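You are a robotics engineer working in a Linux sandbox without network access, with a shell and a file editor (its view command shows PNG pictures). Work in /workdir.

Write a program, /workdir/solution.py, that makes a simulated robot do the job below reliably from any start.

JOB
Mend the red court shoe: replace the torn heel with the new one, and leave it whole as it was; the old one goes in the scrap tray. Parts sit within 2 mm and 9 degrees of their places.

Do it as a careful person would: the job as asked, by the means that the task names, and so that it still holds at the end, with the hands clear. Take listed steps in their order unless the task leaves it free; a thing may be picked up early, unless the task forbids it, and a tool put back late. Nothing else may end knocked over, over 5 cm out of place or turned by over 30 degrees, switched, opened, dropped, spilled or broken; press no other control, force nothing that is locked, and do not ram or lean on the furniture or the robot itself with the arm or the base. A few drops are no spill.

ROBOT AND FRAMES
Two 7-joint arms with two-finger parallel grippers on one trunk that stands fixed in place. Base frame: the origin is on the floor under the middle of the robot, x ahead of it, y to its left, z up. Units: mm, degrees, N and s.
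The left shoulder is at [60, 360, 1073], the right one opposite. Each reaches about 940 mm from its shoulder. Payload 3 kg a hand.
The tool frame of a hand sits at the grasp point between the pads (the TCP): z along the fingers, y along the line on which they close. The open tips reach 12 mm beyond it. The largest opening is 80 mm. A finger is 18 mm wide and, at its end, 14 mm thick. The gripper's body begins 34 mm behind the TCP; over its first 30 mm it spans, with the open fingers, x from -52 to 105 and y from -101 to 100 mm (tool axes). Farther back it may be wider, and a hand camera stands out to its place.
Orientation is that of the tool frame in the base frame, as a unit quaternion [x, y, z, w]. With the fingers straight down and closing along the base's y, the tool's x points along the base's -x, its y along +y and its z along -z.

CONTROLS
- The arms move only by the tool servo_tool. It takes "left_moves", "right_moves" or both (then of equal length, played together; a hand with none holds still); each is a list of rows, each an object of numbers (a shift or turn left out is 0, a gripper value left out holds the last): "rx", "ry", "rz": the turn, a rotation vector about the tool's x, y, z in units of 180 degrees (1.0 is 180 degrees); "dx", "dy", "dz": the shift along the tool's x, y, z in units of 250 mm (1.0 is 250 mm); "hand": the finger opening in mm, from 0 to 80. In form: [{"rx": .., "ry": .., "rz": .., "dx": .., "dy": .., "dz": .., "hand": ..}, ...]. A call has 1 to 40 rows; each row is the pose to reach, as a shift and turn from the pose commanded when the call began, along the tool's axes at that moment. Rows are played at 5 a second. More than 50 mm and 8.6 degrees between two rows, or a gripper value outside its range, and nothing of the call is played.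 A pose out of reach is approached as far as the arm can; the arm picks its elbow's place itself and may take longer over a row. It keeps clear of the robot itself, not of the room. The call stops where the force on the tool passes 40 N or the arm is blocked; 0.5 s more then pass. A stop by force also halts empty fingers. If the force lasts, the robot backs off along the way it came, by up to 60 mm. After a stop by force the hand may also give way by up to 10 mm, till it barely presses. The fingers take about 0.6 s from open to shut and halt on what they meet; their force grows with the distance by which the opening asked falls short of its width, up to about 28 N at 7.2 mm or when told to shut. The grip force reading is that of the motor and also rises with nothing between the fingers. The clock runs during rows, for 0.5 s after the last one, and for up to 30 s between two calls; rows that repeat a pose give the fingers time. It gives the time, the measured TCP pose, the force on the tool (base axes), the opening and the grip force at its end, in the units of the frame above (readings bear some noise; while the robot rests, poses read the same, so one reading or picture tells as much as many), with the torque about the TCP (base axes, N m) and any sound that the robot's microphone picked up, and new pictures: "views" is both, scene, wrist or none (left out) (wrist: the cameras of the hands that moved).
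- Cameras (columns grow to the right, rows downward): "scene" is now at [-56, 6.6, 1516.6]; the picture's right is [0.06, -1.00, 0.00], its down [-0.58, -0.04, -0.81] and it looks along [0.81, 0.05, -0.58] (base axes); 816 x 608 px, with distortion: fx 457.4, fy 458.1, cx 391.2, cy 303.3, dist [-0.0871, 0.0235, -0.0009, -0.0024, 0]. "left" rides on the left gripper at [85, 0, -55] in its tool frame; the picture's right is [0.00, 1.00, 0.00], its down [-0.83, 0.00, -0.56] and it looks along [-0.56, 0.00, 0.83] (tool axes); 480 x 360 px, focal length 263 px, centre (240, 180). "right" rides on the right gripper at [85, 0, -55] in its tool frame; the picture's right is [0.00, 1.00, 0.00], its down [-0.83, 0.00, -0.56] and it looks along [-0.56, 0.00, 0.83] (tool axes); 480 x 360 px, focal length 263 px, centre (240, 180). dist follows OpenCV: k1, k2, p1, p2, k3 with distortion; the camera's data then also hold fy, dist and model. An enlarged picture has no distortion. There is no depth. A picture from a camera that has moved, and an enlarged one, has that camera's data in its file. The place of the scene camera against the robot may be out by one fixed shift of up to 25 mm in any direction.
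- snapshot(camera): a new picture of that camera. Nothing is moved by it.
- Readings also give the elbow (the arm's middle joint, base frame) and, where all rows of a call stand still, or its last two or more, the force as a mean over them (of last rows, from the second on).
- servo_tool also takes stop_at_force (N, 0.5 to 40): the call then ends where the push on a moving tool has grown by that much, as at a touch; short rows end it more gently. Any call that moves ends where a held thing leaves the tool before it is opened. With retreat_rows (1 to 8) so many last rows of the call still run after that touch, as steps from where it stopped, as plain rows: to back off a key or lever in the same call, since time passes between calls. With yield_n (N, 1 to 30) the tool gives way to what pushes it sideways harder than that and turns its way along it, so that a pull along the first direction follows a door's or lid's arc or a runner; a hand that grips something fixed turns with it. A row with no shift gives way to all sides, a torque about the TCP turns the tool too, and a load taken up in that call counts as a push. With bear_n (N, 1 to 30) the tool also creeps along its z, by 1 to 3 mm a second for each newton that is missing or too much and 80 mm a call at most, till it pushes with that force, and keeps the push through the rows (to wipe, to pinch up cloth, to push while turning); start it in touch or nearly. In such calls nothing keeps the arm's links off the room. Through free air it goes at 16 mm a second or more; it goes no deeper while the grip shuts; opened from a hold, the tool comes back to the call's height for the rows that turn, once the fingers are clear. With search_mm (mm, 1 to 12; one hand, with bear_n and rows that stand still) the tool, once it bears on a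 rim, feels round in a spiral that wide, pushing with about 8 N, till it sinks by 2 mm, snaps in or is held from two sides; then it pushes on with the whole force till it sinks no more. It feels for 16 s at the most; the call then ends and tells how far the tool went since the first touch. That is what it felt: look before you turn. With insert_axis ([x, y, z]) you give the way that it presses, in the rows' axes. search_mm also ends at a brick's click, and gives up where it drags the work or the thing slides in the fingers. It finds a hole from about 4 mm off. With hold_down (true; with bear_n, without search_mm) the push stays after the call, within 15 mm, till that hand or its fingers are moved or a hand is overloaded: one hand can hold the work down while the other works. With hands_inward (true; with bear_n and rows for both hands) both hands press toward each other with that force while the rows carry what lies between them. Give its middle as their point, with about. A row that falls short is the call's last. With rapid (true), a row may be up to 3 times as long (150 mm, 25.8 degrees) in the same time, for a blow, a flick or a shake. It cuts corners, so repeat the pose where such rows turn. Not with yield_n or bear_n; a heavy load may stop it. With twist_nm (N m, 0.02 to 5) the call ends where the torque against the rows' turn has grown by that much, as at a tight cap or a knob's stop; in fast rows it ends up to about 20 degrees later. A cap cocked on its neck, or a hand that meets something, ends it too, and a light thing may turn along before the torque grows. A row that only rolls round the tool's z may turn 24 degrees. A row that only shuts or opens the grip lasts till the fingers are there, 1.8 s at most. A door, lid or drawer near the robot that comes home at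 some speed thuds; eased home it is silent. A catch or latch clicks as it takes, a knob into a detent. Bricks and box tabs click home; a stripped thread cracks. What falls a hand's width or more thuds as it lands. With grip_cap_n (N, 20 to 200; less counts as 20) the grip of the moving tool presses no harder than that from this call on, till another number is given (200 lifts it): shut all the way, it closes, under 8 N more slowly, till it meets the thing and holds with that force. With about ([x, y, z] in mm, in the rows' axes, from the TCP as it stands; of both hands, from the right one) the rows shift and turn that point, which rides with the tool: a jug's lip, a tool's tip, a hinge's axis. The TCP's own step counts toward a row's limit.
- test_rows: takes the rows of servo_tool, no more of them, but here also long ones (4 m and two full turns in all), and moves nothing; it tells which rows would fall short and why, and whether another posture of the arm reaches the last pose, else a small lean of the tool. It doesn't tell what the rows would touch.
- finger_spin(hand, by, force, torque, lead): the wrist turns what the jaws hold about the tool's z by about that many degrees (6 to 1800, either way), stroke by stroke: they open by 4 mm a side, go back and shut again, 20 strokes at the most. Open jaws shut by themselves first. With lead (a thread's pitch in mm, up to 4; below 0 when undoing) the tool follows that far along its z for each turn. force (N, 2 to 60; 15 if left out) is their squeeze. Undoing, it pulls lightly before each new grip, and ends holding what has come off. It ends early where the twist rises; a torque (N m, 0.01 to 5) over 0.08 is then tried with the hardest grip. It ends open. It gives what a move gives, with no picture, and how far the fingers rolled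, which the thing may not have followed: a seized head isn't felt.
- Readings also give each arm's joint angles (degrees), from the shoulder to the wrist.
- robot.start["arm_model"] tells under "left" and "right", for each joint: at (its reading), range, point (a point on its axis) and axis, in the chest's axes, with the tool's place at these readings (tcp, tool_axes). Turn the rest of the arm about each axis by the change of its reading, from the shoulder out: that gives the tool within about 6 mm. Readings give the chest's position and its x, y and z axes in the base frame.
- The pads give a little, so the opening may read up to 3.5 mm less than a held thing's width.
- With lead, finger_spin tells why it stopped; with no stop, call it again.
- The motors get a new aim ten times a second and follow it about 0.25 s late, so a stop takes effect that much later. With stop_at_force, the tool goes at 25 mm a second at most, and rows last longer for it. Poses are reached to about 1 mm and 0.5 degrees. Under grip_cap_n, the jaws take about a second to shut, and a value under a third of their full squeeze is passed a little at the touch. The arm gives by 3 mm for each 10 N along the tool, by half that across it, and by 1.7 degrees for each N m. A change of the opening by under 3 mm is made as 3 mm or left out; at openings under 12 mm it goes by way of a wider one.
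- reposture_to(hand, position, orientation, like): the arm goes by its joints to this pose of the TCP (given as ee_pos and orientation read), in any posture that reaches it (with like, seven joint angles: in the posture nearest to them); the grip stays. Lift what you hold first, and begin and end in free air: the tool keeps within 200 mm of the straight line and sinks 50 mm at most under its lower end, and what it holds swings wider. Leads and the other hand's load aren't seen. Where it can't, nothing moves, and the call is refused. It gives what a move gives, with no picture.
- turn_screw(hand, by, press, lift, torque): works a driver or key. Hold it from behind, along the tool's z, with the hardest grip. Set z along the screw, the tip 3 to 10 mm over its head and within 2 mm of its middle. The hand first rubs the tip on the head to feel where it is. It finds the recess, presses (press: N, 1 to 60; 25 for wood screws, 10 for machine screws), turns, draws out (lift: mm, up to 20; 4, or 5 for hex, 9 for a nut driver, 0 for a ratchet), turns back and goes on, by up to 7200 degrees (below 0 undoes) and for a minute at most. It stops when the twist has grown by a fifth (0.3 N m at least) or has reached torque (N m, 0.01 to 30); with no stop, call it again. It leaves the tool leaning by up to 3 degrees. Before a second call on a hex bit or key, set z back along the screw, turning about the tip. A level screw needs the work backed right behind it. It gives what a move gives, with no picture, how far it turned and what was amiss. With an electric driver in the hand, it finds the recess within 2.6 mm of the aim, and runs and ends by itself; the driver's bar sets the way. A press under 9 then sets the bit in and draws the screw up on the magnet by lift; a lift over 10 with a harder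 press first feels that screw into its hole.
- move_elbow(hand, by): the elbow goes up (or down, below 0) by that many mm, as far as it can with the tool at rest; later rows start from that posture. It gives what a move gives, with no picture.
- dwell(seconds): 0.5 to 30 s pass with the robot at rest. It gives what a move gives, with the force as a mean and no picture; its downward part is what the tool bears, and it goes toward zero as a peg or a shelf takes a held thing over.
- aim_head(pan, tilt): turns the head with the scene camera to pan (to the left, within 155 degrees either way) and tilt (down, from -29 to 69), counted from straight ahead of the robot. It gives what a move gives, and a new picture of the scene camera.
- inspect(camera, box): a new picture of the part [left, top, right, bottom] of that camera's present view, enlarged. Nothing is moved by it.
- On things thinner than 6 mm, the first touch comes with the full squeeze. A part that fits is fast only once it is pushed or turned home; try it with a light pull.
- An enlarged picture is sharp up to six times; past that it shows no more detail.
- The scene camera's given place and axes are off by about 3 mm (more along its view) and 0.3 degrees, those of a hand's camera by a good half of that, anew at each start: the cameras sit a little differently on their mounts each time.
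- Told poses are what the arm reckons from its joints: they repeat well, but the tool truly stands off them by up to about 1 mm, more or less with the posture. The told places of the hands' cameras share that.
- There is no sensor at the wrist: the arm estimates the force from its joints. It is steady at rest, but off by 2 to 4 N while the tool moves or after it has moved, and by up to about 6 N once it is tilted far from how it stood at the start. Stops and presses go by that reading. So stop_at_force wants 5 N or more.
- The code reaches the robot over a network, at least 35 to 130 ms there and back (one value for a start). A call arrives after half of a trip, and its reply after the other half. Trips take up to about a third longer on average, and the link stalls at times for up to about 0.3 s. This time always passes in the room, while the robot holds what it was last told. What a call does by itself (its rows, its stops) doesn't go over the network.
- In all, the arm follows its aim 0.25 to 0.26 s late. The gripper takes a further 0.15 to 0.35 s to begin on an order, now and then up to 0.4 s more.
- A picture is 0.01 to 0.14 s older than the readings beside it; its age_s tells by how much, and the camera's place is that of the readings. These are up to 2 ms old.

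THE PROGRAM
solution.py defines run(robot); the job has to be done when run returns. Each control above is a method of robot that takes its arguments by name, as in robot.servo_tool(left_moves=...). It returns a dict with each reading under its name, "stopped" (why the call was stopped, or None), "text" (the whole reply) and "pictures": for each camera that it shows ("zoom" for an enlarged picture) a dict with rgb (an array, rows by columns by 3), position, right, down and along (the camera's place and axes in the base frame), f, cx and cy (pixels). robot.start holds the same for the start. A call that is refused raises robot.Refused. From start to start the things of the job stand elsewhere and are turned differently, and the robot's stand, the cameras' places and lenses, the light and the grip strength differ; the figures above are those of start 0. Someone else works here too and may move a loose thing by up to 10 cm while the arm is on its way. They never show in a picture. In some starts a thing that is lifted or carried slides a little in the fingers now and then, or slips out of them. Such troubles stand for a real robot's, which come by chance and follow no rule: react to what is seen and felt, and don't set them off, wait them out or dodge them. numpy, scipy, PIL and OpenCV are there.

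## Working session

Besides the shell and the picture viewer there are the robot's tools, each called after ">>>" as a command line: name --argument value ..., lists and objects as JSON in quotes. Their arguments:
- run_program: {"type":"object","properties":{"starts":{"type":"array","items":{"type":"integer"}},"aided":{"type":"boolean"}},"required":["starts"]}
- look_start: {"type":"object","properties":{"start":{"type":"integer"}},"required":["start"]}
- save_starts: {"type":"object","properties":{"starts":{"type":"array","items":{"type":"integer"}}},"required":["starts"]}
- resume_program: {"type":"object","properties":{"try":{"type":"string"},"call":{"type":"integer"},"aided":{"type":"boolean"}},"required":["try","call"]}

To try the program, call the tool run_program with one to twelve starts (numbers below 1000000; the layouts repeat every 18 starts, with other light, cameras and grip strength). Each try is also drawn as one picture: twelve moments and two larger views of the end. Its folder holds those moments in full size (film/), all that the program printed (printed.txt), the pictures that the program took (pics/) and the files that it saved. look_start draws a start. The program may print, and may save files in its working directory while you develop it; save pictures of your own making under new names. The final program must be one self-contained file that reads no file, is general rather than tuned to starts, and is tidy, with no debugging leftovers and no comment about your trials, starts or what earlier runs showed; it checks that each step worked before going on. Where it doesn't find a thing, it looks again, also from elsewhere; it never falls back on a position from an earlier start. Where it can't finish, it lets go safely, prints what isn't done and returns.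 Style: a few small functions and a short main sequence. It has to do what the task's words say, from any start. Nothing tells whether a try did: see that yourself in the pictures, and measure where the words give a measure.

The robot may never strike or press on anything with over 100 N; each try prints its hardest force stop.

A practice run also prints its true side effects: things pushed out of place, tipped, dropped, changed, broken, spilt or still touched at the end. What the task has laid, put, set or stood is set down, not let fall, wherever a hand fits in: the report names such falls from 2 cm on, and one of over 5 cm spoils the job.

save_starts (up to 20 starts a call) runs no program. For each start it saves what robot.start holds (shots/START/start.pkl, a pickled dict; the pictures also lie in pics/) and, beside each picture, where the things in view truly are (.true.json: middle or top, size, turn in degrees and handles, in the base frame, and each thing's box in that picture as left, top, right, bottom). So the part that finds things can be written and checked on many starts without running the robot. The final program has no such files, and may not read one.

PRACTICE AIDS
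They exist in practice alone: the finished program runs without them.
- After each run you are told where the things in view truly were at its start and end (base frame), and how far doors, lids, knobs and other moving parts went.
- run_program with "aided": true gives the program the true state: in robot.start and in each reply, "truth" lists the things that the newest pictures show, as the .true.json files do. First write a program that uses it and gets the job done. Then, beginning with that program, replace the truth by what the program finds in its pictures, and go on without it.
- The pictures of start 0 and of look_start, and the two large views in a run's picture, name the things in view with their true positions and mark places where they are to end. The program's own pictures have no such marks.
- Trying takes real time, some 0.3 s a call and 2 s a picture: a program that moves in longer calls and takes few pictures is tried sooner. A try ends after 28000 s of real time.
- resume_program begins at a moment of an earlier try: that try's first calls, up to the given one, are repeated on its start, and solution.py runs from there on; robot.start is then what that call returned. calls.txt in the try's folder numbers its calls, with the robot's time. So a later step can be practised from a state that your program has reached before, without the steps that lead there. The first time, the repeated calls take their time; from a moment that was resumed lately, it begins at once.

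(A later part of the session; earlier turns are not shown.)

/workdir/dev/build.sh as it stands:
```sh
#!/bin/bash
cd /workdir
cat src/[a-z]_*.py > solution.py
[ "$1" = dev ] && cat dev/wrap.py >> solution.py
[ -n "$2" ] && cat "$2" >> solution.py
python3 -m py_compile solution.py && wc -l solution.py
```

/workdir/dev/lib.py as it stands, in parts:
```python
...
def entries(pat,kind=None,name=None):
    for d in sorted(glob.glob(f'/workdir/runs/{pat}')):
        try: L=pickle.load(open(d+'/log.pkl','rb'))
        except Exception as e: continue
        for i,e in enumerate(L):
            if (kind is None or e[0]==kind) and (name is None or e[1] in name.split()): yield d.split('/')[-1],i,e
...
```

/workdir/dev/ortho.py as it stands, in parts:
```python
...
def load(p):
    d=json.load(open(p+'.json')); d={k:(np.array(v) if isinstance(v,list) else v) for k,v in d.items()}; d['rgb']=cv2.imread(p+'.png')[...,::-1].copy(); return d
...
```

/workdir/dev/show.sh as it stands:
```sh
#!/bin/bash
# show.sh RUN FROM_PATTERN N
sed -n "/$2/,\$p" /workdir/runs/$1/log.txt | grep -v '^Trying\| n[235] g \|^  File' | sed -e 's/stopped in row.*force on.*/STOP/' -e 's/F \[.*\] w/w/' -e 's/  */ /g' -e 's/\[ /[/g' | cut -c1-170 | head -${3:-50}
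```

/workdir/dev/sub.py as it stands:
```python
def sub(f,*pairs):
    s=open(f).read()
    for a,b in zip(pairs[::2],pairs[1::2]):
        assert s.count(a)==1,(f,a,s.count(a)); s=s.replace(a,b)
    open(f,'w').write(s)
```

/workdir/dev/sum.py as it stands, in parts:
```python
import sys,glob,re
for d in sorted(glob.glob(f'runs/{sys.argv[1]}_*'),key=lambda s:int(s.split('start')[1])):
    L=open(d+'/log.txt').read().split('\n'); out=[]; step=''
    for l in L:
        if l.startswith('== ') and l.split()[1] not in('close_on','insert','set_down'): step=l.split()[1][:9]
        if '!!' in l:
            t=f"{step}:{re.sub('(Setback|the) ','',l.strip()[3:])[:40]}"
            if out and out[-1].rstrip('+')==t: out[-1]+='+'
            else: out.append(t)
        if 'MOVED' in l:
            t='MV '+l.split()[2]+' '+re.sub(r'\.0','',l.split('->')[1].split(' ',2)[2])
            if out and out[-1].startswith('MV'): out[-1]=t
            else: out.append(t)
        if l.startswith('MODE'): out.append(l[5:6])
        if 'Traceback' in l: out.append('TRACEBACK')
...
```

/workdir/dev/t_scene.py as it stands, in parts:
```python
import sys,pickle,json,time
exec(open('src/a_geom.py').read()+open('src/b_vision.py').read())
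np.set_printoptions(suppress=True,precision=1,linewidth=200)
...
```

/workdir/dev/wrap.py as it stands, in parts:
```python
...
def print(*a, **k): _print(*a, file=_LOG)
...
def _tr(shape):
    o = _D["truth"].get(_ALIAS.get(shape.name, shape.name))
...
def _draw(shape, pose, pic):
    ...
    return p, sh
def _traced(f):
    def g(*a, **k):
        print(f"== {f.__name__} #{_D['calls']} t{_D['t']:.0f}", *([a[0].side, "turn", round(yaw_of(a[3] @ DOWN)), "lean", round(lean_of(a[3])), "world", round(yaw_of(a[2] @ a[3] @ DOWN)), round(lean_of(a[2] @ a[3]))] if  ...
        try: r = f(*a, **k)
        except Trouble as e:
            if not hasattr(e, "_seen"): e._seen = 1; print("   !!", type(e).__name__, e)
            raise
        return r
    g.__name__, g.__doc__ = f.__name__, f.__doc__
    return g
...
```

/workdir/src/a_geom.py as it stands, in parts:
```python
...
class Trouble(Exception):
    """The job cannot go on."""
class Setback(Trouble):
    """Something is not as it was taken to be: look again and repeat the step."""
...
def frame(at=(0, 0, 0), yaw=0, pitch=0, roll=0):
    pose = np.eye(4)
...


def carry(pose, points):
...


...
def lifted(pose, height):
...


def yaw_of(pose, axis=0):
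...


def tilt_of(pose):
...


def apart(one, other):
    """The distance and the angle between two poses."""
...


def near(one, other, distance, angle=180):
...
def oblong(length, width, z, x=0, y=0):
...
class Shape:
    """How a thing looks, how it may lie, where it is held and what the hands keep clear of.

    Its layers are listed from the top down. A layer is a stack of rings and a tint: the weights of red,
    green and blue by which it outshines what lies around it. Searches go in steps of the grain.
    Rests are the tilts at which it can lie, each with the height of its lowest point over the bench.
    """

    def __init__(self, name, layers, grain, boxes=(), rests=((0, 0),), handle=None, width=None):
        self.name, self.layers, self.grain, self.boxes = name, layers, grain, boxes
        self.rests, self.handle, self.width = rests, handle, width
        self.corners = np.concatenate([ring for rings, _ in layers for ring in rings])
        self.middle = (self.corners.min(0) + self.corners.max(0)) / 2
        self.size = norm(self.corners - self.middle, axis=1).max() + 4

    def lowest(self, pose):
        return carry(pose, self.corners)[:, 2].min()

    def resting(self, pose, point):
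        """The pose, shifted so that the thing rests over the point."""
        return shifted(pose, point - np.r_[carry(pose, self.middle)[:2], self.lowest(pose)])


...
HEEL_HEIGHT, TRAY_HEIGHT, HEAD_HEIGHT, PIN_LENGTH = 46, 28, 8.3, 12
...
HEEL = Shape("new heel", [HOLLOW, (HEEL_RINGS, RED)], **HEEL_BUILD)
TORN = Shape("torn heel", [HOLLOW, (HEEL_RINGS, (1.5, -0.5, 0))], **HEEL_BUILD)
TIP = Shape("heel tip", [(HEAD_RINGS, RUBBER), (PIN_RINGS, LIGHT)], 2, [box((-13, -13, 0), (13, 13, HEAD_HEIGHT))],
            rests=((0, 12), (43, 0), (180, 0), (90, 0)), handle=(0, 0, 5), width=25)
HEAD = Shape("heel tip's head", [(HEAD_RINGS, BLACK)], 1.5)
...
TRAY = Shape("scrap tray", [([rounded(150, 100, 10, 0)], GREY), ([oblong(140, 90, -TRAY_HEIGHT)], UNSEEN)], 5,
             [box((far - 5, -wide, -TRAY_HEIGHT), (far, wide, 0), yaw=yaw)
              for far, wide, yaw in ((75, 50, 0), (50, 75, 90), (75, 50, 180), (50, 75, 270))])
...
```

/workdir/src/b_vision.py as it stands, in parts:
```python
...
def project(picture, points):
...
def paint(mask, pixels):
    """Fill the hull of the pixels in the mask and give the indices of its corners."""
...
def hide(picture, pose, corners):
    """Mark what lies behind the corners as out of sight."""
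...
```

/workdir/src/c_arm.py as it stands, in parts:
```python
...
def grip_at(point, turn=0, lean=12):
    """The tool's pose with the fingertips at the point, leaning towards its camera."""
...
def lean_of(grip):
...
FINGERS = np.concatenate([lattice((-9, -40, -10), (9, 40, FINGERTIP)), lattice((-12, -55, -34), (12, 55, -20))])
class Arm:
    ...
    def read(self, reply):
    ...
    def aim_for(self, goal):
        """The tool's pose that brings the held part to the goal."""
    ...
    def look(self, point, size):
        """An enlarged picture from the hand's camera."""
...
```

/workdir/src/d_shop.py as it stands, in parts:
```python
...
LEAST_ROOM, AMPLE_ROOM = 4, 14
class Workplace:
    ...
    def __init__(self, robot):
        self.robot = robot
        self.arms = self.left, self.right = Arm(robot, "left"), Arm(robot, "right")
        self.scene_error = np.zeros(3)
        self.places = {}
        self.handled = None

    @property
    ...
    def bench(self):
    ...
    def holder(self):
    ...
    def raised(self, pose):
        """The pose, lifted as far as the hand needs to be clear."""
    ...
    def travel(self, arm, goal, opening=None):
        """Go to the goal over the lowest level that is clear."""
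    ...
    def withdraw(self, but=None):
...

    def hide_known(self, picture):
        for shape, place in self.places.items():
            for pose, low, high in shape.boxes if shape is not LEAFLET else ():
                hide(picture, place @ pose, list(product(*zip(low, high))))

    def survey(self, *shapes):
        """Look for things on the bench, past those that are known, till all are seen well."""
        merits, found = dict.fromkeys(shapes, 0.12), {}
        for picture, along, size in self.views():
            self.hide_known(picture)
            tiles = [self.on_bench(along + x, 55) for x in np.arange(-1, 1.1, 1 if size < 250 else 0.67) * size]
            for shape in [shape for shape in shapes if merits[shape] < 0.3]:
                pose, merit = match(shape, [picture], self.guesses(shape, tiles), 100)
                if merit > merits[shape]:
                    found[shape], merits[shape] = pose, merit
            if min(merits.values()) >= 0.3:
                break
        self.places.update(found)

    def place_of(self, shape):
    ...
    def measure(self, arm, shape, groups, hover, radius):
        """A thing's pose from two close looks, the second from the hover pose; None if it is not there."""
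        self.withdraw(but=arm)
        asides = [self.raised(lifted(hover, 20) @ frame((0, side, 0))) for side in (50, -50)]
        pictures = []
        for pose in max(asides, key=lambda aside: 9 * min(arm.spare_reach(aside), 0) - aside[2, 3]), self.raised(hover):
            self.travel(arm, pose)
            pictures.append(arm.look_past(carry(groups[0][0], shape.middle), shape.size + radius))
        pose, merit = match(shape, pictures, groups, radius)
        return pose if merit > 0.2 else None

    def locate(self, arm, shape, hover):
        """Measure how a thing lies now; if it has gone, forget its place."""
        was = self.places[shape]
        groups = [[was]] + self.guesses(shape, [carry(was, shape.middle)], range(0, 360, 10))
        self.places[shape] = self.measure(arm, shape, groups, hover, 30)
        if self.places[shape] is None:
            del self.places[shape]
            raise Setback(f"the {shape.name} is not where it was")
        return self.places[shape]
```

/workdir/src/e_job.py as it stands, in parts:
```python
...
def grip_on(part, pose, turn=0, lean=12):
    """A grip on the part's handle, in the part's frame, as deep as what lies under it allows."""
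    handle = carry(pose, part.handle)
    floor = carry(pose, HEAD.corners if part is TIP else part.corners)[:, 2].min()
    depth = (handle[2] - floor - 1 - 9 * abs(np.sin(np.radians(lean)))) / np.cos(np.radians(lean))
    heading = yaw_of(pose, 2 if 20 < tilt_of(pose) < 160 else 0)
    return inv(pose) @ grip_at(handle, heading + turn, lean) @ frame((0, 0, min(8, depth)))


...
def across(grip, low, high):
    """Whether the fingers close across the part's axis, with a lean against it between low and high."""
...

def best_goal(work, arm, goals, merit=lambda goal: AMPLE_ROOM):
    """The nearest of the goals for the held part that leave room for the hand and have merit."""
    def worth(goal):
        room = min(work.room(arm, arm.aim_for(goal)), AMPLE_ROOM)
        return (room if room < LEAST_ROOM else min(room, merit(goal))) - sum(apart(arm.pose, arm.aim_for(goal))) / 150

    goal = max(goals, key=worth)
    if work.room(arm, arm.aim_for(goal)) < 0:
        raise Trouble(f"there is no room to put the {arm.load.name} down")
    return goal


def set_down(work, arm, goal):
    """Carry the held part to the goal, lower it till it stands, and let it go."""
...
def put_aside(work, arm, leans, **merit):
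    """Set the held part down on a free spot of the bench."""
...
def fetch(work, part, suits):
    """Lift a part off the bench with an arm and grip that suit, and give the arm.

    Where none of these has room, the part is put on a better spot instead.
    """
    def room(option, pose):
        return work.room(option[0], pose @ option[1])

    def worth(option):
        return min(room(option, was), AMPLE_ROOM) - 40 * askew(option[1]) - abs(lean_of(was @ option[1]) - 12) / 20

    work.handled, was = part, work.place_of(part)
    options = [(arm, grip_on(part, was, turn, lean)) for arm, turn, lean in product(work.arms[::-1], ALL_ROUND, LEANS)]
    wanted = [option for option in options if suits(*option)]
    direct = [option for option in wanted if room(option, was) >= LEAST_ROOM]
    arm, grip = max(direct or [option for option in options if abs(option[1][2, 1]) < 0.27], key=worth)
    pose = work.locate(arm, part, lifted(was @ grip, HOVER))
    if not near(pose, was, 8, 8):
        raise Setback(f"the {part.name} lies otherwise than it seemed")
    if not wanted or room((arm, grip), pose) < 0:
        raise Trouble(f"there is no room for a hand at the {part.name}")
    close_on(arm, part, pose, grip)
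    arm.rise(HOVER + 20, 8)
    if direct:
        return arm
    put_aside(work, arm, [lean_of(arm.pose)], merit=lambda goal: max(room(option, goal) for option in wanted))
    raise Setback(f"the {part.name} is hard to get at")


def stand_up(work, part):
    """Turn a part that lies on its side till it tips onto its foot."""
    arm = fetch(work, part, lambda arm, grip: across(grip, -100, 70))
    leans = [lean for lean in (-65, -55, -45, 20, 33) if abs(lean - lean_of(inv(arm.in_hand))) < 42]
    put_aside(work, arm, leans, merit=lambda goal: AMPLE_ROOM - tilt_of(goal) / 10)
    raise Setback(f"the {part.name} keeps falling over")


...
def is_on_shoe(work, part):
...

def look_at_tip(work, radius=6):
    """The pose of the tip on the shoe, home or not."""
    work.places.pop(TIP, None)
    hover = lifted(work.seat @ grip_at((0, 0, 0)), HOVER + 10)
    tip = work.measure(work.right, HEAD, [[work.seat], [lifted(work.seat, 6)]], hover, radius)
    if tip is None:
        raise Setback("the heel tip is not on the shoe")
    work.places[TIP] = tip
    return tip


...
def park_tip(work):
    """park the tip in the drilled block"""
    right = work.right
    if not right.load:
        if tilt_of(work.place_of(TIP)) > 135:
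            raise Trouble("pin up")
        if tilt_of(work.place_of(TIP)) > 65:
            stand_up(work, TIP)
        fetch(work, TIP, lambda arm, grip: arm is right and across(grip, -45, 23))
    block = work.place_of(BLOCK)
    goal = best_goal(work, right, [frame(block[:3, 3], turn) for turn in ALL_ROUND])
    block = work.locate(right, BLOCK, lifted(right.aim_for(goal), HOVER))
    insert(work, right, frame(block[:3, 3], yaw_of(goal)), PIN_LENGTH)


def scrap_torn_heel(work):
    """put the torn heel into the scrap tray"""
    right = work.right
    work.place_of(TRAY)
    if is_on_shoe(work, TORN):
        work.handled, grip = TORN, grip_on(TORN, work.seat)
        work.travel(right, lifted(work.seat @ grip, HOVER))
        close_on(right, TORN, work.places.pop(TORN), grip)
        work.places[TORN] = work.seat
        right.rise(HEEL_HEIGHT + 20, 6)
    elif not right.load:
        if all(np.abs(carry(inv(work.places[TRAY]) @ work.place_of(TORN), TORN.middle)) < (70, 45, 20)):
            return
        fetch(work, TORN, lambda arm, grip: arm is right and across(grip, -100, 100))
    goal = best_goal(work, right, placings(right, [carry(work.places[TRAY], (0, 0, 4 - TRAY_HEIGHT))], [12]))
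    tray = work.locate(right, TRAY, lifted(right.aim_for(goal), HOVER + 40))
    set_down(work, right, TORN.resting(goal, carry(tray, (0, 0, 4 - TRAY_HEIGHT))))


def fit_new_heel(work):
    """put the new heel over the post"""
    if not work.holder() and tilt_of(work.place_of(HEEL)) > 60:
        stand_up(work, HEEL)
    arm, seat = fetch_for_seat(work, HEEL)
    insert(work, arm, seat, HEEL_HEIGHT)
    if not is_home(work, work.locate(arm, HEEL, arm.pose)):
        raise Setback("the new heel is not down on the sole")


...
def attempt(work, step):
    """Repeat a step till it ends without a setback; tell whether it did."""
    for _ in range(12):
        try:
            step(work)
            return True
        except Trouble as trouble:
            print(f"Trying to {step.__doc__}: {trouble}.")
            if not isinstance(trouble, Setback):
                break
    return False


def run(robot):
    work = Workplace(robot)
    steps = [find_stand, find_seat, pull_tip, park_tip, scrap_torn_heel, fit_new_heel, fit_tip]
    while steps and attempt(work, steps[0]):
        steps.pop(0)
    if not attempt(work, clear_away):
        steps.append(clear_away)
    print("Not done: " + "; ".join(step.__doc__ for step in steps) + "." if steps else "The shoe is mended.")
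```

```bash
cd /workdir; python3 - <<'E'
exec(open('dev/sub.py').read())
sub('src/a_geom.py',
'''    Rests are the tilts at which it can lie, each with the height of its lowest point over the bench.
    """

    def __init__(self, name, layers, grain, boxes=(), rests=((0, 0),), handle=None, width=None):
        self.name, self.layers, self.grain, self.boxes = name, layers, grain, boxes
        self.rests, self.handle, self.width = rests, handle, width
''','''    Rests are the tilts at which it can lie, each with the height of its lowest point over the bench.
    """

    def __init__(self, name, layers, grain, boxes=(), rests=((0, 0),), handle=None, width=None, least_merit=0.2):
        self.name, self.layers, self.grain, self.boxes = name, layers, grain, boxes
        self.rests, self.handle, self.width, self.least_merit = rests, handle, width, least_merit
''','handle=(0, 0, 5), width=25)','handle=(0, 0, 5), width=25, least_merit=0.3)')
sub('src/d_shop.py',
'''        self.places = {}
''','''        self.places = {}
        self.unconfirmed = []
''',
'''    def hide_known(self, picture):
''','''    def hide_known(self, picture):
        """Mask the things whose places are known, and the finds that no close look has borne out."""
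        for shape, pose in self.unconfirmed:
            hide(picture, pose, shape.corners)
''',
'''        """Look for things on the bench, past those that are known, till all are seen well."""
        merits, found = dict.fromkeys(shapes, 0.12), {}
''','''        """Look for things on the bench till all are seen well."""
        merits, found = {shape: 0.7 * shape.least_merit for shape in shapes}, {}
''',
'''            for shape in [shape for shape in shapes if merits[shape] < 0.3]:
''','''            for shape in shapes:
''',
'''            if min(merits.values()) >= 0.3:
                break
        self.places.update(found)
''','''            shapes = [shape for shape in shapes if merits[shape] < 1.5 * shape.least_merit]
            if not shapes:
                break
        self.places.update(found)
        self.unconfirmed += found.items()
''',
'return pose if merit > 0.2 else None','return pose if merit > shape.least_merit else None',
'''            raise Setback(f"the {shape.name} is not where it was")
        return self.places[shape]''','''            raise Setback(f"the {shape.name} is not where it was")
        self.unconfirmed = []
        return self.places[shape]
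''')
sub('src/e_job.py',
'''    handle = carry(pose, part.handle)
    floor = carry(pose, HEAD.corners if part is TIP else part.corners)[:, 2].min()
    depth = (handle[2] - floor - 1 - 9 * abs(np.sin(np.radians(lean)))) / np.cos(np.radians(lean))
    heading = yaw_of(pose, 2 if 20 < tilt_of(pose) < 160 else 0)
    return inv(pose) @ grip_at(handle, heading + turn, lean) @ frame((0, 0, min(8, depth)))
''','''    heading = yaw_of(pose, 2 if 8 < tilt_of(pose) < 172 else 0)
    grasp = grip_at(carry(pose, part.handle), heading + turn, lean) @ frame((0, 0, 8))
    floor = (HEAD if part is TIP else part).lowest(pose) + 1
    return inv(pose) @ lifted(grasp, max(0, floor - carry(grasp, FINGERS)[:, 2].min()))
''',
'''def best_goal(work, arm, goals, merit=lambda goal: AMPLE_ROOM):
    """The nearest of the goals for the held part that leave room for the hand and have merit."""
    def worth(goal):
        room = min(work.room(arm, arm.aim_for(goal)), AMPLE_ROOM)
        return (room if room < LEAST_ROOM else min(room, merit(goal))) - sum(apart(arm.pose, arm.aim_for(goal))) / 150

    goal = max(goals, key=worth)
    if work.room(arm, arm.aim_for(goal)) < 0:
        raise Trouble(f"there is no room to put the {arm.load.name} down")
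    return goal
''','''def best_goal(work, arm, goals, merit=lambda goal: 0):
    """The goal for the held part that is best by the room for the hand, its merit and its nearness."""
    worths = []
    for goal in goals:
        aim = arm.aim_for(goal)
        room = min(work.room(arm, aim), AMPLE_ROOM)
        worths.append(room + merit(goal) - sum(apart(arm.pose, aim)) / 150 if room > 0 else -np.inf)
    if max(worths, default=-np.inf) == -np.inf:
        raise Trouble(f"there is no room to put the {arm.load.name} down")
    return goals[np.argmax(worths)]
''',
'''    def room(option, pose):
        return work.room(option[0], pose @ option[1])

    def worth(option):
        return min(room(option, was), AMPLE_ROOM) - 40''','''    def room(option, pose):
        return min(work.room(option[0], pose @ option[1]), AMPLE_ROOM)

    def worth(option):
        return room(option, was) - 40''',
'near(pose, was, 8, 8)','near(pose, was, 10, 10)',
'merit=lambda goal: max(room(option, goal) for option in wanted))','merit=lambda goal: 2 * max(room(option, goal) for option in wanted))',
'''    """Turn a part that lies on its side till it tips onto its foot."""
    arm = fetch(work, part, lambda arm, grip: across(grip, -100, 70))
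    leans = [lean for lean in (-65, -55, -45, 20, 33) if abs(lean - lean_of(inv(arm.in_hand))) < 42]
    put_aside(work, arm, leans, merit=lambda goal: AMPLE_ROOM - tilt_of(goal) / 10)
    raise Setback(f"the {part.name} keeps falling over")
''','''    """Turn a fallen part as far towards upright as the hand can lean, so that it tips over that way."""
    most = max(80, tilt_of(work.places[part]) - 45)
    arm = fetch(work, part, lambda arm, grip: across(grip, -100, most))
    put_aside(work, arm, range(-50, 40, 11), merit=lambda goal: -max(tilt_of(goal), 10))
    raise Setback(f"the {part.name} had to be turned up first")
''',
'''        if tilt_of(work.place_of(TIP)) > 135:
            raise Trouble("pin up")
''','',
'tilt_of(work.place_of(HEEL)) > 60','tilt_of(work.place_of(HEEL)) > 8',
'''        if all(np.abs(carry(inv(work.places[TRAY]) @ work.place_of(TORN), TORN.middle)) < (70, 45, 20)):
            return
''','''        if is_scrapped(work):
            return
''',
'''    set_down(work, right, TORN.resting(goal, carry(tray, (0, 0, 4 - TRAY_HEIGHT))))
''','''    set_down(work, right, TORN.resting(goal, carry(tray, (0, 0, 4 - TRAY_HEIGHT))))
    if not is_scrapped(work):
        raise Setback("the torn heel is not in the tray")
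''',
'''def look_at_tip(work, radius=6):
''','''def is_scrapped(work):
    """Whether the red of the torn heel shows inside the tray, seen from above."""
    tray = work.places[TRAY]
    work.withdraw(but=work.right)
    work.travel(work.right, work.raised(grip_at(tray[:3, 3] + (20, 0, 120), lean=-10)))
    picture = work.right.look(tray[:3, 3], TRAY.size)
    inside = np.zeros_like(picture["hidden"])
    paint(inside, project(picture, carry(tray, oblong(140, 90, 0))))
    red, green, _ = picture["planes"]
    return np.mean((red > 1.8 * green + 10)[inside > 0]) > 0.015


def look_at_tip(work, radius=6):
''',
'for _ in range(12):','for _ in range(20):',
'''    while steps and attempt(work, steps[0]):
        steps.pop(0)
    if not attempt(work, clear_away):
        steps.append(clear_away)
    print("Not done: " + "; ".join(step.__doc__ for step in steps) + "." if steps else "The shoe is mended.")''',
'''    for step in list(steps):
        if attempt(work, step):
            steps.remove(step)
        elif step is not scrap_torn_heel or work.holder() or is_on_shoe(work, TORN):
            break
    if not attempt(work, clear_away):
        steps.append(clear_away)
    print("Not done: " + "; ".join(step.__doc__ for step in steps) + "." if steps else "The shoe is mended.")
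''')
E
cat > /tmp/t.py <<'E'
exec(open('dev/lib.py').read())
for r,i,e in entries('02*','match','TORN'):
    o=e[-1].get('torn heel')
    if o and 850<o['centre'][2]<900 and min(norm(carry(g,TORN.middle)[:2]-o['centre'][:2]) for g in e[3][0])<e[4]: print(r,i,len(e[2]),round(e[6],2),o['centre'],o['tilt'],round(norm(carry(e[5],TORN.middle)-o['centre'])))
E
python3 /tmp/t.py | head -30
```

```text
028_start45 10 1 0.19 [591.0, -153.0, 880.0] 143 19
028_start45 11 1 0.17 [591.0, -153.0, 880.0] 143 43
028_start45 14 1 0.19 [591.0, -153.0, 880.0] 143 26
028_start51 10 1 0.19 [736.0, -174.0, 873.0] 109 19
028_start51 11 1 0.1 [736.0, -174.0, 873.0] 109 19
028_start51 12 1 0.07 [736.0, -174.0, 873.0] 109 96
028_start51 14 1 0.22 [736.0, -174.0, 873.0] 109 12
028_start51 15 1 0.24 [736.0, -174.0, 873.0] 109 14
```

```bash
cd /workdir; python3 - <<'E'
exec(open('dev/sub.py').read())
sub('dev/wrap.py','''def _traced(f):''','''_isc = is_scrapped
def is_scrapped(work):
    look = work.right.look; P = []
    work.right.look = lambda *a: P.append(look(*a)) or P[-1]
    try: r = _isc(work)
    finally: del work.right.look
    p = P[0]; inside = np.zeros_like(p["hidden"]); paint(inside, project(p, carry(work.places[TRAY], oblong(140, 90, 0))))
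    print(" scrapped", r, "red %.3f" % np.mean((p["planes"][0] > 1.8 * p["planes"][1] + 10)[inside > 0]), _tr(TORN), _draw(TRAY, work.places[TRAY], p)); return r
def _traced(f):''')
E
dev/build.sh dev
```

```text
1071 solution.py
```

>>> run_program --starts '[58,59,60,61,62,63,64,65,66,67,68,69]' --aided true

```text
start 58: the program ran to its end; ended at 245 s after 120 calls; force stops 0; side effects: none; picture: runs/033_start58/film.png
truly, at the start (base frame, mm): new heel middle [676.0, 137.0, 873.0], turned -27.0 degrees; small heel tip middle [711.0, -176.0, 1006.0], turned 90.0 degrees; torn heel middle [711.0, -176.0, 984.0], turned 90.0 degrees; scrap tray top [702.0, -279.0, 854.0], turned -86.0 degrees; red court shoe middle [712.0, -85.0, 945.0], turned 90.0 degrees
truly, at the end (base frame, mm): new heel middle [712.0, -175.0, 984.0], turned 90.0 degrees; small heel tip middle [713.0, -176.0, 1006.0], turned 90.0 degrees; torn heel middle [702.0, -279.0, 877.0], turned 90.0 degrees; scrap tray top [702.0, -279.0, 854.0], turned -86.0 degrees; scrap tray middle [702.0, -279.0, 864.0], turned -86.0 degrees; drilled block middle [606.0, -143.0, 862.0], turned -67.0 degrees
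truly, parts that move: top stock chest drawer slides from 0 (shut) to 343 (open) mm: 0 at the start, 0 to 0 on the way, 0 at the end; second stock chest drawer slides from 0 (shut) to 343 (open) mm: 0 at the start, 0 to 0 on the way, 0 at the end

start 59: the program ran to its end; ended at 206 s after 108 calls; force stops 0; side effects: none; picture: runs/033_start59/film.png
truly, at the start (base frame, mm): new heel middle [729.0, 179.0, 873.0], turned -50.0 degrees; small heel tip middle [711.0, -176.0, 1006.0], turned 90.0 degrees; torn heel middle [711.0, -176.0, 984.0], turned 90.0 degrees; scrap tray top [643.0, -291.0, 854.0], turned -95.0 degrees; red court shoe middle [712.0, -85.0, 945.0], turned 90.0 degrees; scrap tray middle [643.0, -291.0, 864.0], turned -95.0 degrees
truly, at the end (base frame, mm): new heel middle [711.0, -176.0, 984.0], turned 90.0 degrees; small heel tip middle [711.0, -177.0, 1006.0], turned 89.0 degrees; torn heel middle [643.0, -290.0, 877.0], turned 90.0 degrees; scrap tray top [643.0, -291.0, 854.0], turned -95.0 degrees; scrap tray middle [643.0, -291.0, 864.0], turned -95.0 degrees; drilled block middle [599.0, -151.0, 862.0], turned -73.0 degrees
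truly, parts that move: top stock chest drawer slides from 0 (shut) to 343 (open) mm: 0 at the start, 0 to 0 on the way, 0 at the end; second stock chest drawer slides from 0 (shut) to 343 (open) mm: 0 at the start, 0 to 0 on the way, 0 at the end

start 60: the program ran to its end; ended at 306 s after 164 calls; force stops 0; side effects: none; picture: runs/033_start60/film.png
truly, at the start (base frame, mm): new heel middle [725.0, 230.0, 873.0], turned 80.0 degrees; small heel tip middle [761.0, -77.0, 1006.0], turned 90.0 degrees; torn heel middle [761.0, -76.0, 984.0], turned 90.0 degrees; scrap tray top [713.0, -185.0, 854.0], turned -81.0 degrees; red court shoe middle [762.0, 15.0, 945.0], turned 90.0 degrees; scrap tray middle [713.0, -185.0, 864.0], turned -81.0 degrees; drilled block middle [666.0, 1.0, 862.0], turned -111.0 degrees
truly, at the end (base frame, mm): new heel middle [761.0, -76.0, 984.0], turned 90.0 degrees; small heel tip middle [761.0, -77.0, 1006.0], turned 90.0 degrees; torn heel middle [712.0, -185.0, 877.0], turned 89.0 degrees; scrap tray top [713.0, -185.0, 854.0], turned -81.0 degrees
truly, parts that move: top stock chest drawer slides from 0 (shut) to 343 (open) mm: 0 at the start, 0 to 0 on the way, 0 at the end; second stock chest drawer slides from 0 (shut) to 343 (open) mm: 0 at the start, 0 to 0 on the way, 0 at the end

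start 61: the program ran to its end; ended at 203 s after 102 calls; force stops 0; side effects: none; picture: runs/033_start61/film.png
truly, at the start (base frame, mm): new heel middle [639.0, 225.0, 873.0], turned 131.0 degrees; small heel tip middle [711.0, -77.0, 1006.0], turned 90.0 degrees; torn heel middle [711.0, -76.0, 984.0], turned 90.0 degrees; scrap tray top [674.0, -186.0, 854.0], turned -97.0 degrees; red court shoe middle [712.0, 15.0, 945.0], turned 90.0 degrees; drilled block middle [607.0, 46.0, 862.0], turned -67.0 degrees
truly, at the end (base frame, mm): new heel middle [711.0, -75.0, 984.0], turned 90.0 degrees; small heel tip middle [711.0, -77.0, 1006.0], turned 90.0 degrees; torn heel middle [674.0, -185.0, 877.0], turned 90.0 degrees; scrap tray top [674.0, -186.0, 854.0], turned -97.0 degrees; scrap tray middle [674.0, -186.0, 864.0], turned -97.0 degrees
truly, parts that move: top stock chest drawer slides from 0 (shut) to 343 (open) mm: 0 at the start, 0 to 0 on the way, 0 at the end; second stock chest drawer slides from 0 (shut) to 343 (open) mm: 0 at the start, 0 to 0 on the way, 0 at the end

start 62: the program ran to its end; ended at 197 s after 100 calls; force stops 0; side effects: none; picture: runs/033_start62/film.png
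truly, at the start (base frame, mm): new heel middle [608.0, 148.0, 873.0], turned 38.0 degrees; small heel tip middle [711.0, -77.0, 1006.0], turned 90.0 degrees; torn heel middle [711.0, -76.0, 984.0], turned 90.0 degrees; scrap tray top [655.0, -185.0, 854.0], turned -95.0 degrees; red court shoe middle [712.0, 15.0, 945.0], turned 90.0 degrees; scrap tray middle [655.0, -185.0, 864.0], turned -95.0 degrees; drilled block middle [617.0, 19.0, 862.0], turned -116.0 degrees
truly, at the end (base frame, mm): new heel middle [710.0, -76.0, 984.0], turned 90.0 degrees; small heel tip middle [711.0, -77.0, 1006.0], turned 89.0 degrees; torn heel middle [655.0, -184.0, 877.0], turned 90.0 degrees; scrap tray top [655.0, -185.0, 854.0], turned -95.0 degrees; scrap tray middle [655.0, -185.0, 864.0], turned -95.0 degrees
truly, parts that move: top stock chest drawer slides from 0 (shut) to 343 (open) mm: 0 at the start, 0 to 0 on the way, 0 at the end; second stock chest drawer slides from 0 (shut) to 343 (open) mm: 0 at the start, 0 to 0 on the way, 0 at the end

start 63: the program ran to its end; ended at 208 s after 102 calls; force stops 0; side effects: none; picture: runs/033_start63/film.png
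truly, at the start (base frame, mm): new heel middle [683.0, 289.0, 873.0], turned 65.0 degrees; small heel tip middle [711.0, -27.0, 1006.0], turned 90.0 degrees; torn heel middle [711.0, -26.0, 984.0], turned 90.0 degrees; scrap tray top [637.0, -130.0, 854.0], turned -91.0 degrees; red court shoe middle [712.0, 65.0, 945.0], turned 90.0 degrees; drilled block middle [602.0, 101.0, 862.0], turned -69.0 degrees; scrap tray middle [637.0, -130.0, 864.0], turned -91.0 degrees; leaflet middle [887.0, 147.0, 983.0], turned -93.0 degrees
truly, at the end (base frame, mm): new heel middle [712.0, -27.0, 984.0], turned 90.0 degrees; small heel tip middle [711.0, -27.0, 1006.0], turned 89.0 degrees; torn heel middle [637.0, -131.0, 877.0], turned 90.0 degrees; scrap tray top [637.0, -130.0, 854.0], turned -91.0 degrees
truly, parts that move: top stock chest drawer slides from 0 (shut) to 343 (open) mm: 0 at the start, 0 to 0 on the way, 0 at the end; second stock chest drawer slides from 0 (shut) to 343 (open) mm: 0 at the start, 0 to 0 on the way, 0 at the end

start 64: the program ran to its end; ended at 220 s after 110 calls; force stops 0; side effects: none; picture: runs/033_start64/film.png
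truly, at the start (base frame, mm): new heel middle [693.0, 215.0, 873.0], turned 75.0 degrees; small heel tip middle [761.0, -77.0, 1006.0], turned 90.0 degrees; torn heel middle [761.0, -76.0, 984.0], turned 90.0 degrees; scrap tray top [724.0, -190.0, 854.0], turned -94.0 degrees; red court shoe middle [762.0, 15.0, 945.0], turned 90.0 degrees; scrap tray middle [724.0, -190.0, 864.0], turned -94.0 degrees; drilled block middle [654.0, -59.0, 862.0], turned -75.0 degrees
truly, at the end (base frame, mm): new heel middle [761.0, -76.0, 984.0], turned 90.0 degrees; small heel tip middle [761.0, -77.0, 1006.0], turned 90.0 degrees; torn heel middle [723.0, -191.0, 877.0], turned 90.0 degrees; scrap tray top [724.0, -190.0, 854.0], turned -94.0 degrees
truly, parts that move: top stock chest drawer slides from 0 (shut) to 343 (open) mm: 0 at the start, 0 to 0 on the way, 0 at the end; second stock chest drawer slides from 0 (shut) to 343 (open) mm: 0 at the start, 0 to 0 on the way, 0 at the end

start 65: the program ran to its end; ended at 246 s after 128 calls; force stops 0; side effects: none; picture: runs/033_start65/film.png
truly, at the start (base frame, mm): new heel middle [719.0, 189.0, 873.0], turned 87.0 degrees; small heel tip middle [761.0, -77.0, 1006.0], turned 90.0 degrees; torn heel middle [761.0, -76.0, 984.0], turned 90.0 degrees; scrap tray top [722.0, -192.0, 854.0], turned -96.0 degrees; red court shoe middle [762.0, 15.0, 945.0], turned 90.0 degrees; drilled block middle [667.0, 3.0, 862.0], turned -89.0 degrees
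truly, at the end (base frame, mm): new heel middle [761.0, -76.0, 984.0], turned 90.0 degrees; small heel tip middle [761.0, -77.0, 1006.0], turned 89.0 degrees; torn heel middle [720.0, -199.0, 877.0], turned 91.0 degrees; scrap tray top [722.0, -192.0, 854.0], turned -96.0 degrees
truly, parts that move: top stock chest drawer slides from 0 (shut) to 343 (open) mm: 0 at the start, 0 to 0 on the way, 0 at the end; second stock chest drawer slides from 0 (shut) to 343 (open) mm: 0 at the start, 0 to 0 on the way, 0 at the end

start 66: the program ran to its end; ended at 232 s after 122 calls; force stops 0; side effects: none; picture: runs/033_start66/film.png
truly, at the start (base frame, mm): new heel middle [710.0, 162.0, 873.0], turned 54.0 degrees; small heel tip middle [761.0, -127.0, 1006.0], turned 90.0 degrees; torn heel middle [761.0, -126.0, 984.0], turned 90.0 degrees; scrap tray top [736.0, -233.0, 854.0], turned -94.0 degrees; red court shoe middle [762.0, -35.0, 945.0], turned 90.0 degrees; scrap tray middle [736.0, -233.0, 864.0], turned -94.0 degrees; drilled block middle [649.0, -98.0, 862.0], turned -83.0 degrees
truly, at the end (base frame, mm): new heel middle [762.0, -126.0, 984.0], turned 90.0 degrees; small heel tip middle [761.0, -127.0, 1006.0], turned 89.0 degrees; torn heel middle [737.0, -234.0, 877.0], turned 90.0 degrees; scrap tray top [736.0, -233.0, 854.0], turned -94.0 degrees
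truly, parts that move: top stock chest drawer slides from 0 (shut) to 343 (open) mm: 0 at the start, 0 to 0 on the way, 0 at the end; second stock chest drawer slides from 0 (shut) to 343 (open) mm: 0 at the start, 0 to 0 on the way, 0 at the end

start 67: the program ran to its end; ended at 221 s after 111 calls; force stops 0; side effects: re worn was dropped, not set down; picture: runs/033_start67/film.png
truly, at the start (base frame, mm): new heel middle [627.0, 203.0, 873.0], turned 150.0 degrees; small heel tip middle [711.0, -76.0, 1006.0], turned 90.0 degrees; torn heel middle [711.0, -76.0, 984.0], turned 90.0 degrees; scrap tray top [675.0, -190.0, 854.0], turned -87.0 degrees; scrap tray middle [675.0, -190.0, 864.0], turned -87.0 degrees; red court shoe middle [712.0, 15.0, 945.0], turned 90.0 degrees
truly, at the end (base frame, mm): new heel middle [711.0, -76.0, 984.0], turned 90.0 degrees; small heel tip middle [711.0, -77.0, 1006.0], turned 90.0 degrees; torn heel middle [627.0, -209.0, 874.0], turned -108.0 degrees; scrap tray top [675.0, -191.0, 854.0], turned -86.0 degrees; scrap tray middle [675.0, -191.0, 864.0], turned -86.0 degrees
truly, parts that move: top stock chest drawer slides from 0 (shut) to 343 (open) mm: 0 at the start, 0 to 0 on the way, 0 at the end; second stock chest drawer slides from 0 (shut) to 343 (open) mm: 0 at the start, 0 to 0 on the way, 0 at the end

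start 68: the program ran to its end; ended at 233 s after 114 calls; force stops 0; side effects: none; picture: runs/033_start68/film.png
truly, at the start (base frame, mm): new heel middle [678.0, 218.0, 873.0], turned -96.0 degrees; small heel tip middle [711.0, -77.0, 1006.0], turned 90.0 degrees; torn heel middle [711.0, -76.0, 984.0], turned 90.0 degrees; scrap tray top [670.0, -181.0, 854.0], turned -87.0 degrees; red court shoe middle [712.0, 15.0, 945.0], turned 90.0 degrees; scrap tray middle [670.0, -181.0, 864.0], turned -87.0 degrees
truly, at the end (base frame, mm): new heel middle [711.0, -76.0, 984.0], turned 91.0 degrees; small heel tip middle [711.0, -77.0, 1006.0], turned 89.0 degrees; torn heel middle [671.0, -180.0, 877.0], turned 90.0 degrees; scrap tray top [670.0, -181.0, 854.0], turned -87.0 degrees; scrap tray middle [670.0, -181.0, 864.0], turned -87.0 degrees
truly, parts that move: top stock chest drawer slides from 0 (shut) to 343 (open) mm: 0 at the start, 0 to 0 on the way, 0 at the end; second stock chest drawer slides from 0 (shut) to 343 (open) mm: 0 at the start, 0 to 0 on the way, 0 at the end

start 69: the program ran to its end; ended at 233 s after 114 calls; force stops 0; side effects: none; picture: runs/033_start69/film.png
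truly, at the start (base frame, mm): new heel middle [738.0, 201.0, 873.0], turned -55.0 degrees; small heel tip middle [761.0, -77.0, 1006.0], turned 90.0 degrees; torn heel middle [761.0, -76.0, 984.0], turned 90.0 degrees; scrap tray top [703.0, -177.0, 854.0], turned -94.0 degrees; red court shoe middle [762.0, 15.0, 945.0], turned 90.0 degrees; scrap tray middle [703.0, -177.0, 864.0], turned -94.0 degrees; drilled block middle [644.0, -53.0, 862.0], turned -90.0 degrees
truly, at the end (base frame, mm): new heel middle [760.0, -77.0, 984.0], turned 89.0 degrees; small heel tip middle [760.0, -77.0, 1006.0], turned 89.0 degrees; torn heel middle [703.0, -177.0, 877.0], turned 90.0 degrees; scrap tray top [703.0, -177.0, 854.0], turned -94.0 degrees
truly, parts that move: top stock chest drawer slides from 0 (shut) to 343 (open) mm: 0 at the start, 0 to 0 on the way, 0 at the end; second stock chest drawer slides from 0 (shut) to 343 (open) mm: 0 at the start, 0 to 0 on the way, 0 at the end
```

```bash
cd /workdir; python3 dev/sum.py 033 300; grep -h scrapped runs/033_*/log.txt | cut -c1-24 | tr '\n' ' '; echo; dev/show.sh 033_start67 'scrap_torn' 22
```

```text
58 OK  245.3 picks 5 pokes 3 snap 1 | MV heel [739, 203, 873] y-20 t0 ; fit_new_h:new heel is not where it was ; fit_new_h:new heel is hard to get at
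59 OK  205.7 picks 4 pokes 3 snap 1 | 
60 OK  306.4 picks 6 pokes 16 snap 1 | scrap_tor:torn heel slipped out of right hand ; fit_new_h:new heel does not go into its place
61 OK  203.5 picks 4 pokes 3 snap 1 | 
62 OK  197.4 picks 4 pokes 3 snap 1 | 
63 OK  207.7 picks 4 pokes 3 snap 1 | 
64 OK  219.6 picks 4 pokes 3 snap 1 | 
65 OK  246.4 picks 5 pokes 5 snap 1 | fit_new_h:new heel is hard to get at
66 OK  232.2 picks 5 pokes 3 snap 1 | fit_new_h:new heel is hard to get at
67 OK  221.4 picks 5 pokes 3 snap 1 | scrap_tor:torn heel slipped out of right hand ; scrap_tor:fingers did not get hold of torn heel
68 OK  233.0 picks 5 pokes 3 snap 1 | fit_new_h:new heel is hard to get at
69 OK  232.7 picks 5 pokes 3 snap 1 | fit_new_h:new heel is hard to get at
 scrapped True red 0.031  scrapped True red 0.038  scrapped True red 0.038  scrapped True red 0.034  scrapped True red 0.038  scrapped True red 0.031  scrapped True red 0.034  scrapped True red 0.032  scrapped True red 0.032  scrapped True red 0.031  scrapped True red 0.044  scrapped True red 0.038 
== scrap_torn_heel #42 t74
== close_on #43 t78 right turn 0 lean 12 world 90 12
 #45 t82 r n12 g6 [711.6 -77.8 1007.3] w 57.7 
 #47 t88 HELD torn heel [3.3 0.3 23.3 0. -0.2] hand z 1074
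 #48 t90 r n10 g [604.4 -188.9 1051.8] w 0.0 stopped in row 8 (right hand): the held thing left the tool; the comma ['heard: thud']
 #48 t90 HELD torn heel [55.7 -21.5 169.8 108. 141.8] hand z 1052
 !! Setback the torn heel slipped out of the right hand
== scrap_torn_heel #50 t94
== close_on #51 t96 right turn 0 lean 12 world 90 12
 #53 t100 r n13 g6 [711.7 -78.6 1008. ] w 57.5 
 !! Setback the fingers did not get hold of the torn heel
== scrap_torn_heel #56 t107
 scrapped True red 0.031 truth@58 [627. -209. 874.] y-108 t107 18
== fit_new_heel #58 t112
 match new heel r30 merit 0.77 1s [628.1 202.2 896.3] ypr [149.4 -0. -0. ] mid [627.5 202.6 873.3] truth@63 [627. 203. 873.] y150 t0 [19, 20]
== close_on #63 t121 left turn -180 lean 12 world -31 12
 #65 t126 l n12 g6 [627.3 202.8 896.2] w 58.2 
 #67 t131 HELD new heel [4.9 0.5 22.6 0. -179.5] hand z 961
 #68 t135 HELD new heel [4.7 -0.4 22.5 0. 179.7] hand z 1124
 #69 t135 HELD new heel [5.6 -0.3 22.3 0. -179.3] hand z 1124
 match post's bore r7 merit 0.89 0s [710.5 -76.5 1008. ] ypr [90.9 0. 0. ] mid [710.5 -76.5 1007.7] [21, 22]
== insert #71 t137
```

```bash
cd /workdir; python3 - <<'E'
import cv2,numpy as np,re
def f(s):
    l=[l for l in open(f'runs/033_start{s}/log.txt') if 'scrapped' in l][0]; return cv2.imread(f'runs/033_start{s}/fit{int(l.split()[-1]):02d}.jpg')
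ims=[cv2.resize(f(s),(560,420),interpolation=cv2.INTER_AREA) for s in (67,58,65)]
cv2.imwrite('pics/m.png',np.hstack(ims))
E
dev/show.sh 033_start60 'scrap_torn' 62 | cut -c1-140
```

```text
== scrap_torn_heel #40 t73
== close_on #41 t77 right turn 0 lean 12 world 90 12
 #43 t81 r n13 g6 [760.8 -77.5 1007. ] w 58.1 
 #45 t84 r n13 g [761.1 -77.2 1029.4] w 0.0 stopped in row 5 (right hand): the held thing left the tool; the comma 
 #45 t84 HELD torn heel [8.3 1. 44.7 0. -0.4] hand z 1029
 !! Setback the torn heel slipped out of the right hand
== scrap_torn_heel #47 t88
== close_on #48 t89 right turn 0 lean 12 world 90 12
 #50 t94 r n13 g6 [761.1 -77.7 1006.7] w 58.2 
 #52 t99 HELD torn heel [2.5 -0.4 22.2 0. -0.4] hand z 1072
 match scrap tray r30 merit 0.58 0s [711.9 -185. 876.9] ypr [9.2 -0. 0. ] mid [711.9 -185. 862.9] truth@56 [713. -185. 864.] y-81 t0 [14, 15
== set_down #56 t103 [711.8 -185.8 899. ] ypr [89.8 -0.2 -0.3]
 #57 t105 HELD torn heel [3.4 -0.2 24.9 1. -1. ] hand z 929
 #58 t108 r n24 g6 [711.6 -187.1 902. ] w 28.8 STOP
 scrapped True red 0.038 truth@62 [712. -185. 877.] y89 t0 16
== fit_new_heel #62 t116
 match new heel r30 merit 0.81 0s [725. 228.6 896.4] ypr [79.6 -0. 0. ] mid [725.1 229.3 873.4] truth@67 [725. 230. 873.] y80 t0 [17, 18]
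== close_on #67 t126 left turn -90 lean 21 world -10 21
 #69 t130 l n13 g6 [723.1 229.8 896. ] w 57.8 
 #71 t135 HELD new heel [6.2 0. 22.4 0. 89.1] hand z 961
 #72 t139 HELD new heel [7. 1.6 25.7 2. 93.7] hand z 1122
 match post's bore r7 merit 0.87 0s [761.5 -77.2 1007.4] ypr [90.5 0. 0. ] mid [761.5 -77.2 1007.1] [19, 20]
== insert #75 t140
 #77 t144 l n37 g5 [759.8 -77.2 1057.3] w 28.1 STOP
 #80 t153 l n37 g5 [758.6 -77.6 1030.6] w 28.1 STOP
 #83 t158 l n37 g5 [761.4 -77.1 1057.4] w 28.1 STOP
 #86 t162 l n37 g5 [759.6 -79.3 1057.4] w 28.1 STOP
 #89 t166 l n37 g5 [759.5 -76.5 1057.4] w 28.1 STOP
 #92 t174 l n37 g5 [758.4 -77.7 1033.7] w 28.1 STOP
 #95 t179 l n37 g5 [757.5 -75.4 1057.3] w 28.1 STOP
 #98 t183 l n37 g5 [760.9 -79.3 1057.5] w 28.1 STOP
 #101 t187 l n37 g5 [760.8 -75.6 1057.5] w 28.1 STOP
 #104 t191 l n37 g5 [756.1 -77.3 1057.4] w 28.1 STOP
 #107 t195 l n37 g5 [762.9 -77. 1057.5] w 28.1 STOP
== set_down #108 t197 [640. 112.2 896.3] ypr [89.8 0. -0.4]
 #110 t205 l n24 g6 [638.8 111.8 900.8] w 28.0 STOP
 !! Setback the new heel does not go into its place
== fit_new_heel #112 t208
 match new heel r30 merit 0.81 0s [640.5 111.7 895.7] ypr [93.6 0. -0.4] mid [640.6 112.4 872.7] truth@117 [641. 113. 873.] y93 t0 [21, 22]
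== close_on #117 t219 right turn -90 lean 12 world 4 12
 #119 t224 r n12 g6 [639.6 112.5 896.4] w 57.8 
 #121 t228 HELD new heel [4. 0.4 22.7 0. 90.1] hand z 961
 match post's bore r7 merit 0.87 0s [760.9 -77. 1007.3] ypr [90.2 0. 0. ] mid [760.9 -77. 1007. ] [23, 24]
== insert #125 t233
 #127 t243 r n37 g5 [760. -76.9 1016.2] w 29.4 
 #128 t246 r n15 g5 [760.7 -76.9 1007.7] w 29.4 STOP
 match new heel r30 merit 0.68 0s [761.2 -77.5 1006.6] ypr [90.8 0. 0. ] mid [761.1 -76.7 983.6] truth@134 [761. -77. 984.] y90 t0 [25, 26]
== fit_tip #134 t252
 match heel tip r30 merit 0.84 1s [665.2 1.3 873.4] ypr [14.7 0. 0. ] mid [665.4 1.4 871.5] truth@138 [665. 1. 872.] y15 t0 [27, 28]
== close_on #138 t257 right turn 0 lean 12 world 15 12
 #140 t262 r n12 g6 [664.5 1.2 888.3] w 50.4 
 #142 t266 HELD heel tip [3.1 -0.1 15.5 0. 0.5] hand z 954
 #143 t270 HELD heel tip [3.1 0.2 16.1 2. 0.3] hand z 1103
 match post's bore r7 merit 0.88 0s [760.7 -77.1 1007.3] ypr [90.7 0. 0. ] mid [760.7 -77.1 1007. ] [29, 30]
== insert #146 t271
 #148 t278 r n25 g8 [761.5 -77.2 1027.7] w 24.8 STOP
 match heel tip's head r6 merit 0.57 0s [761.1 -76.7 1012.3] ypr [90.4 0. 0. ] mid [761.1 -76.5 1016.5] truth@154 [761. -77. 1011.] y90 t2 [
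 #157 t295 r n37 g24 [760.9 -72. 1029.8] w 0.0 STOP
 match heel tip's head r6 merit 0.74 0s [760.9 -76.5 1006.8] ypr [89.3 -0. 0. ] mid [760.9 -76.3 1010.9] truth@163 [761. -77. 1006.] y90 t0 
The shoe is mended.
calls 164 time 306.4
```

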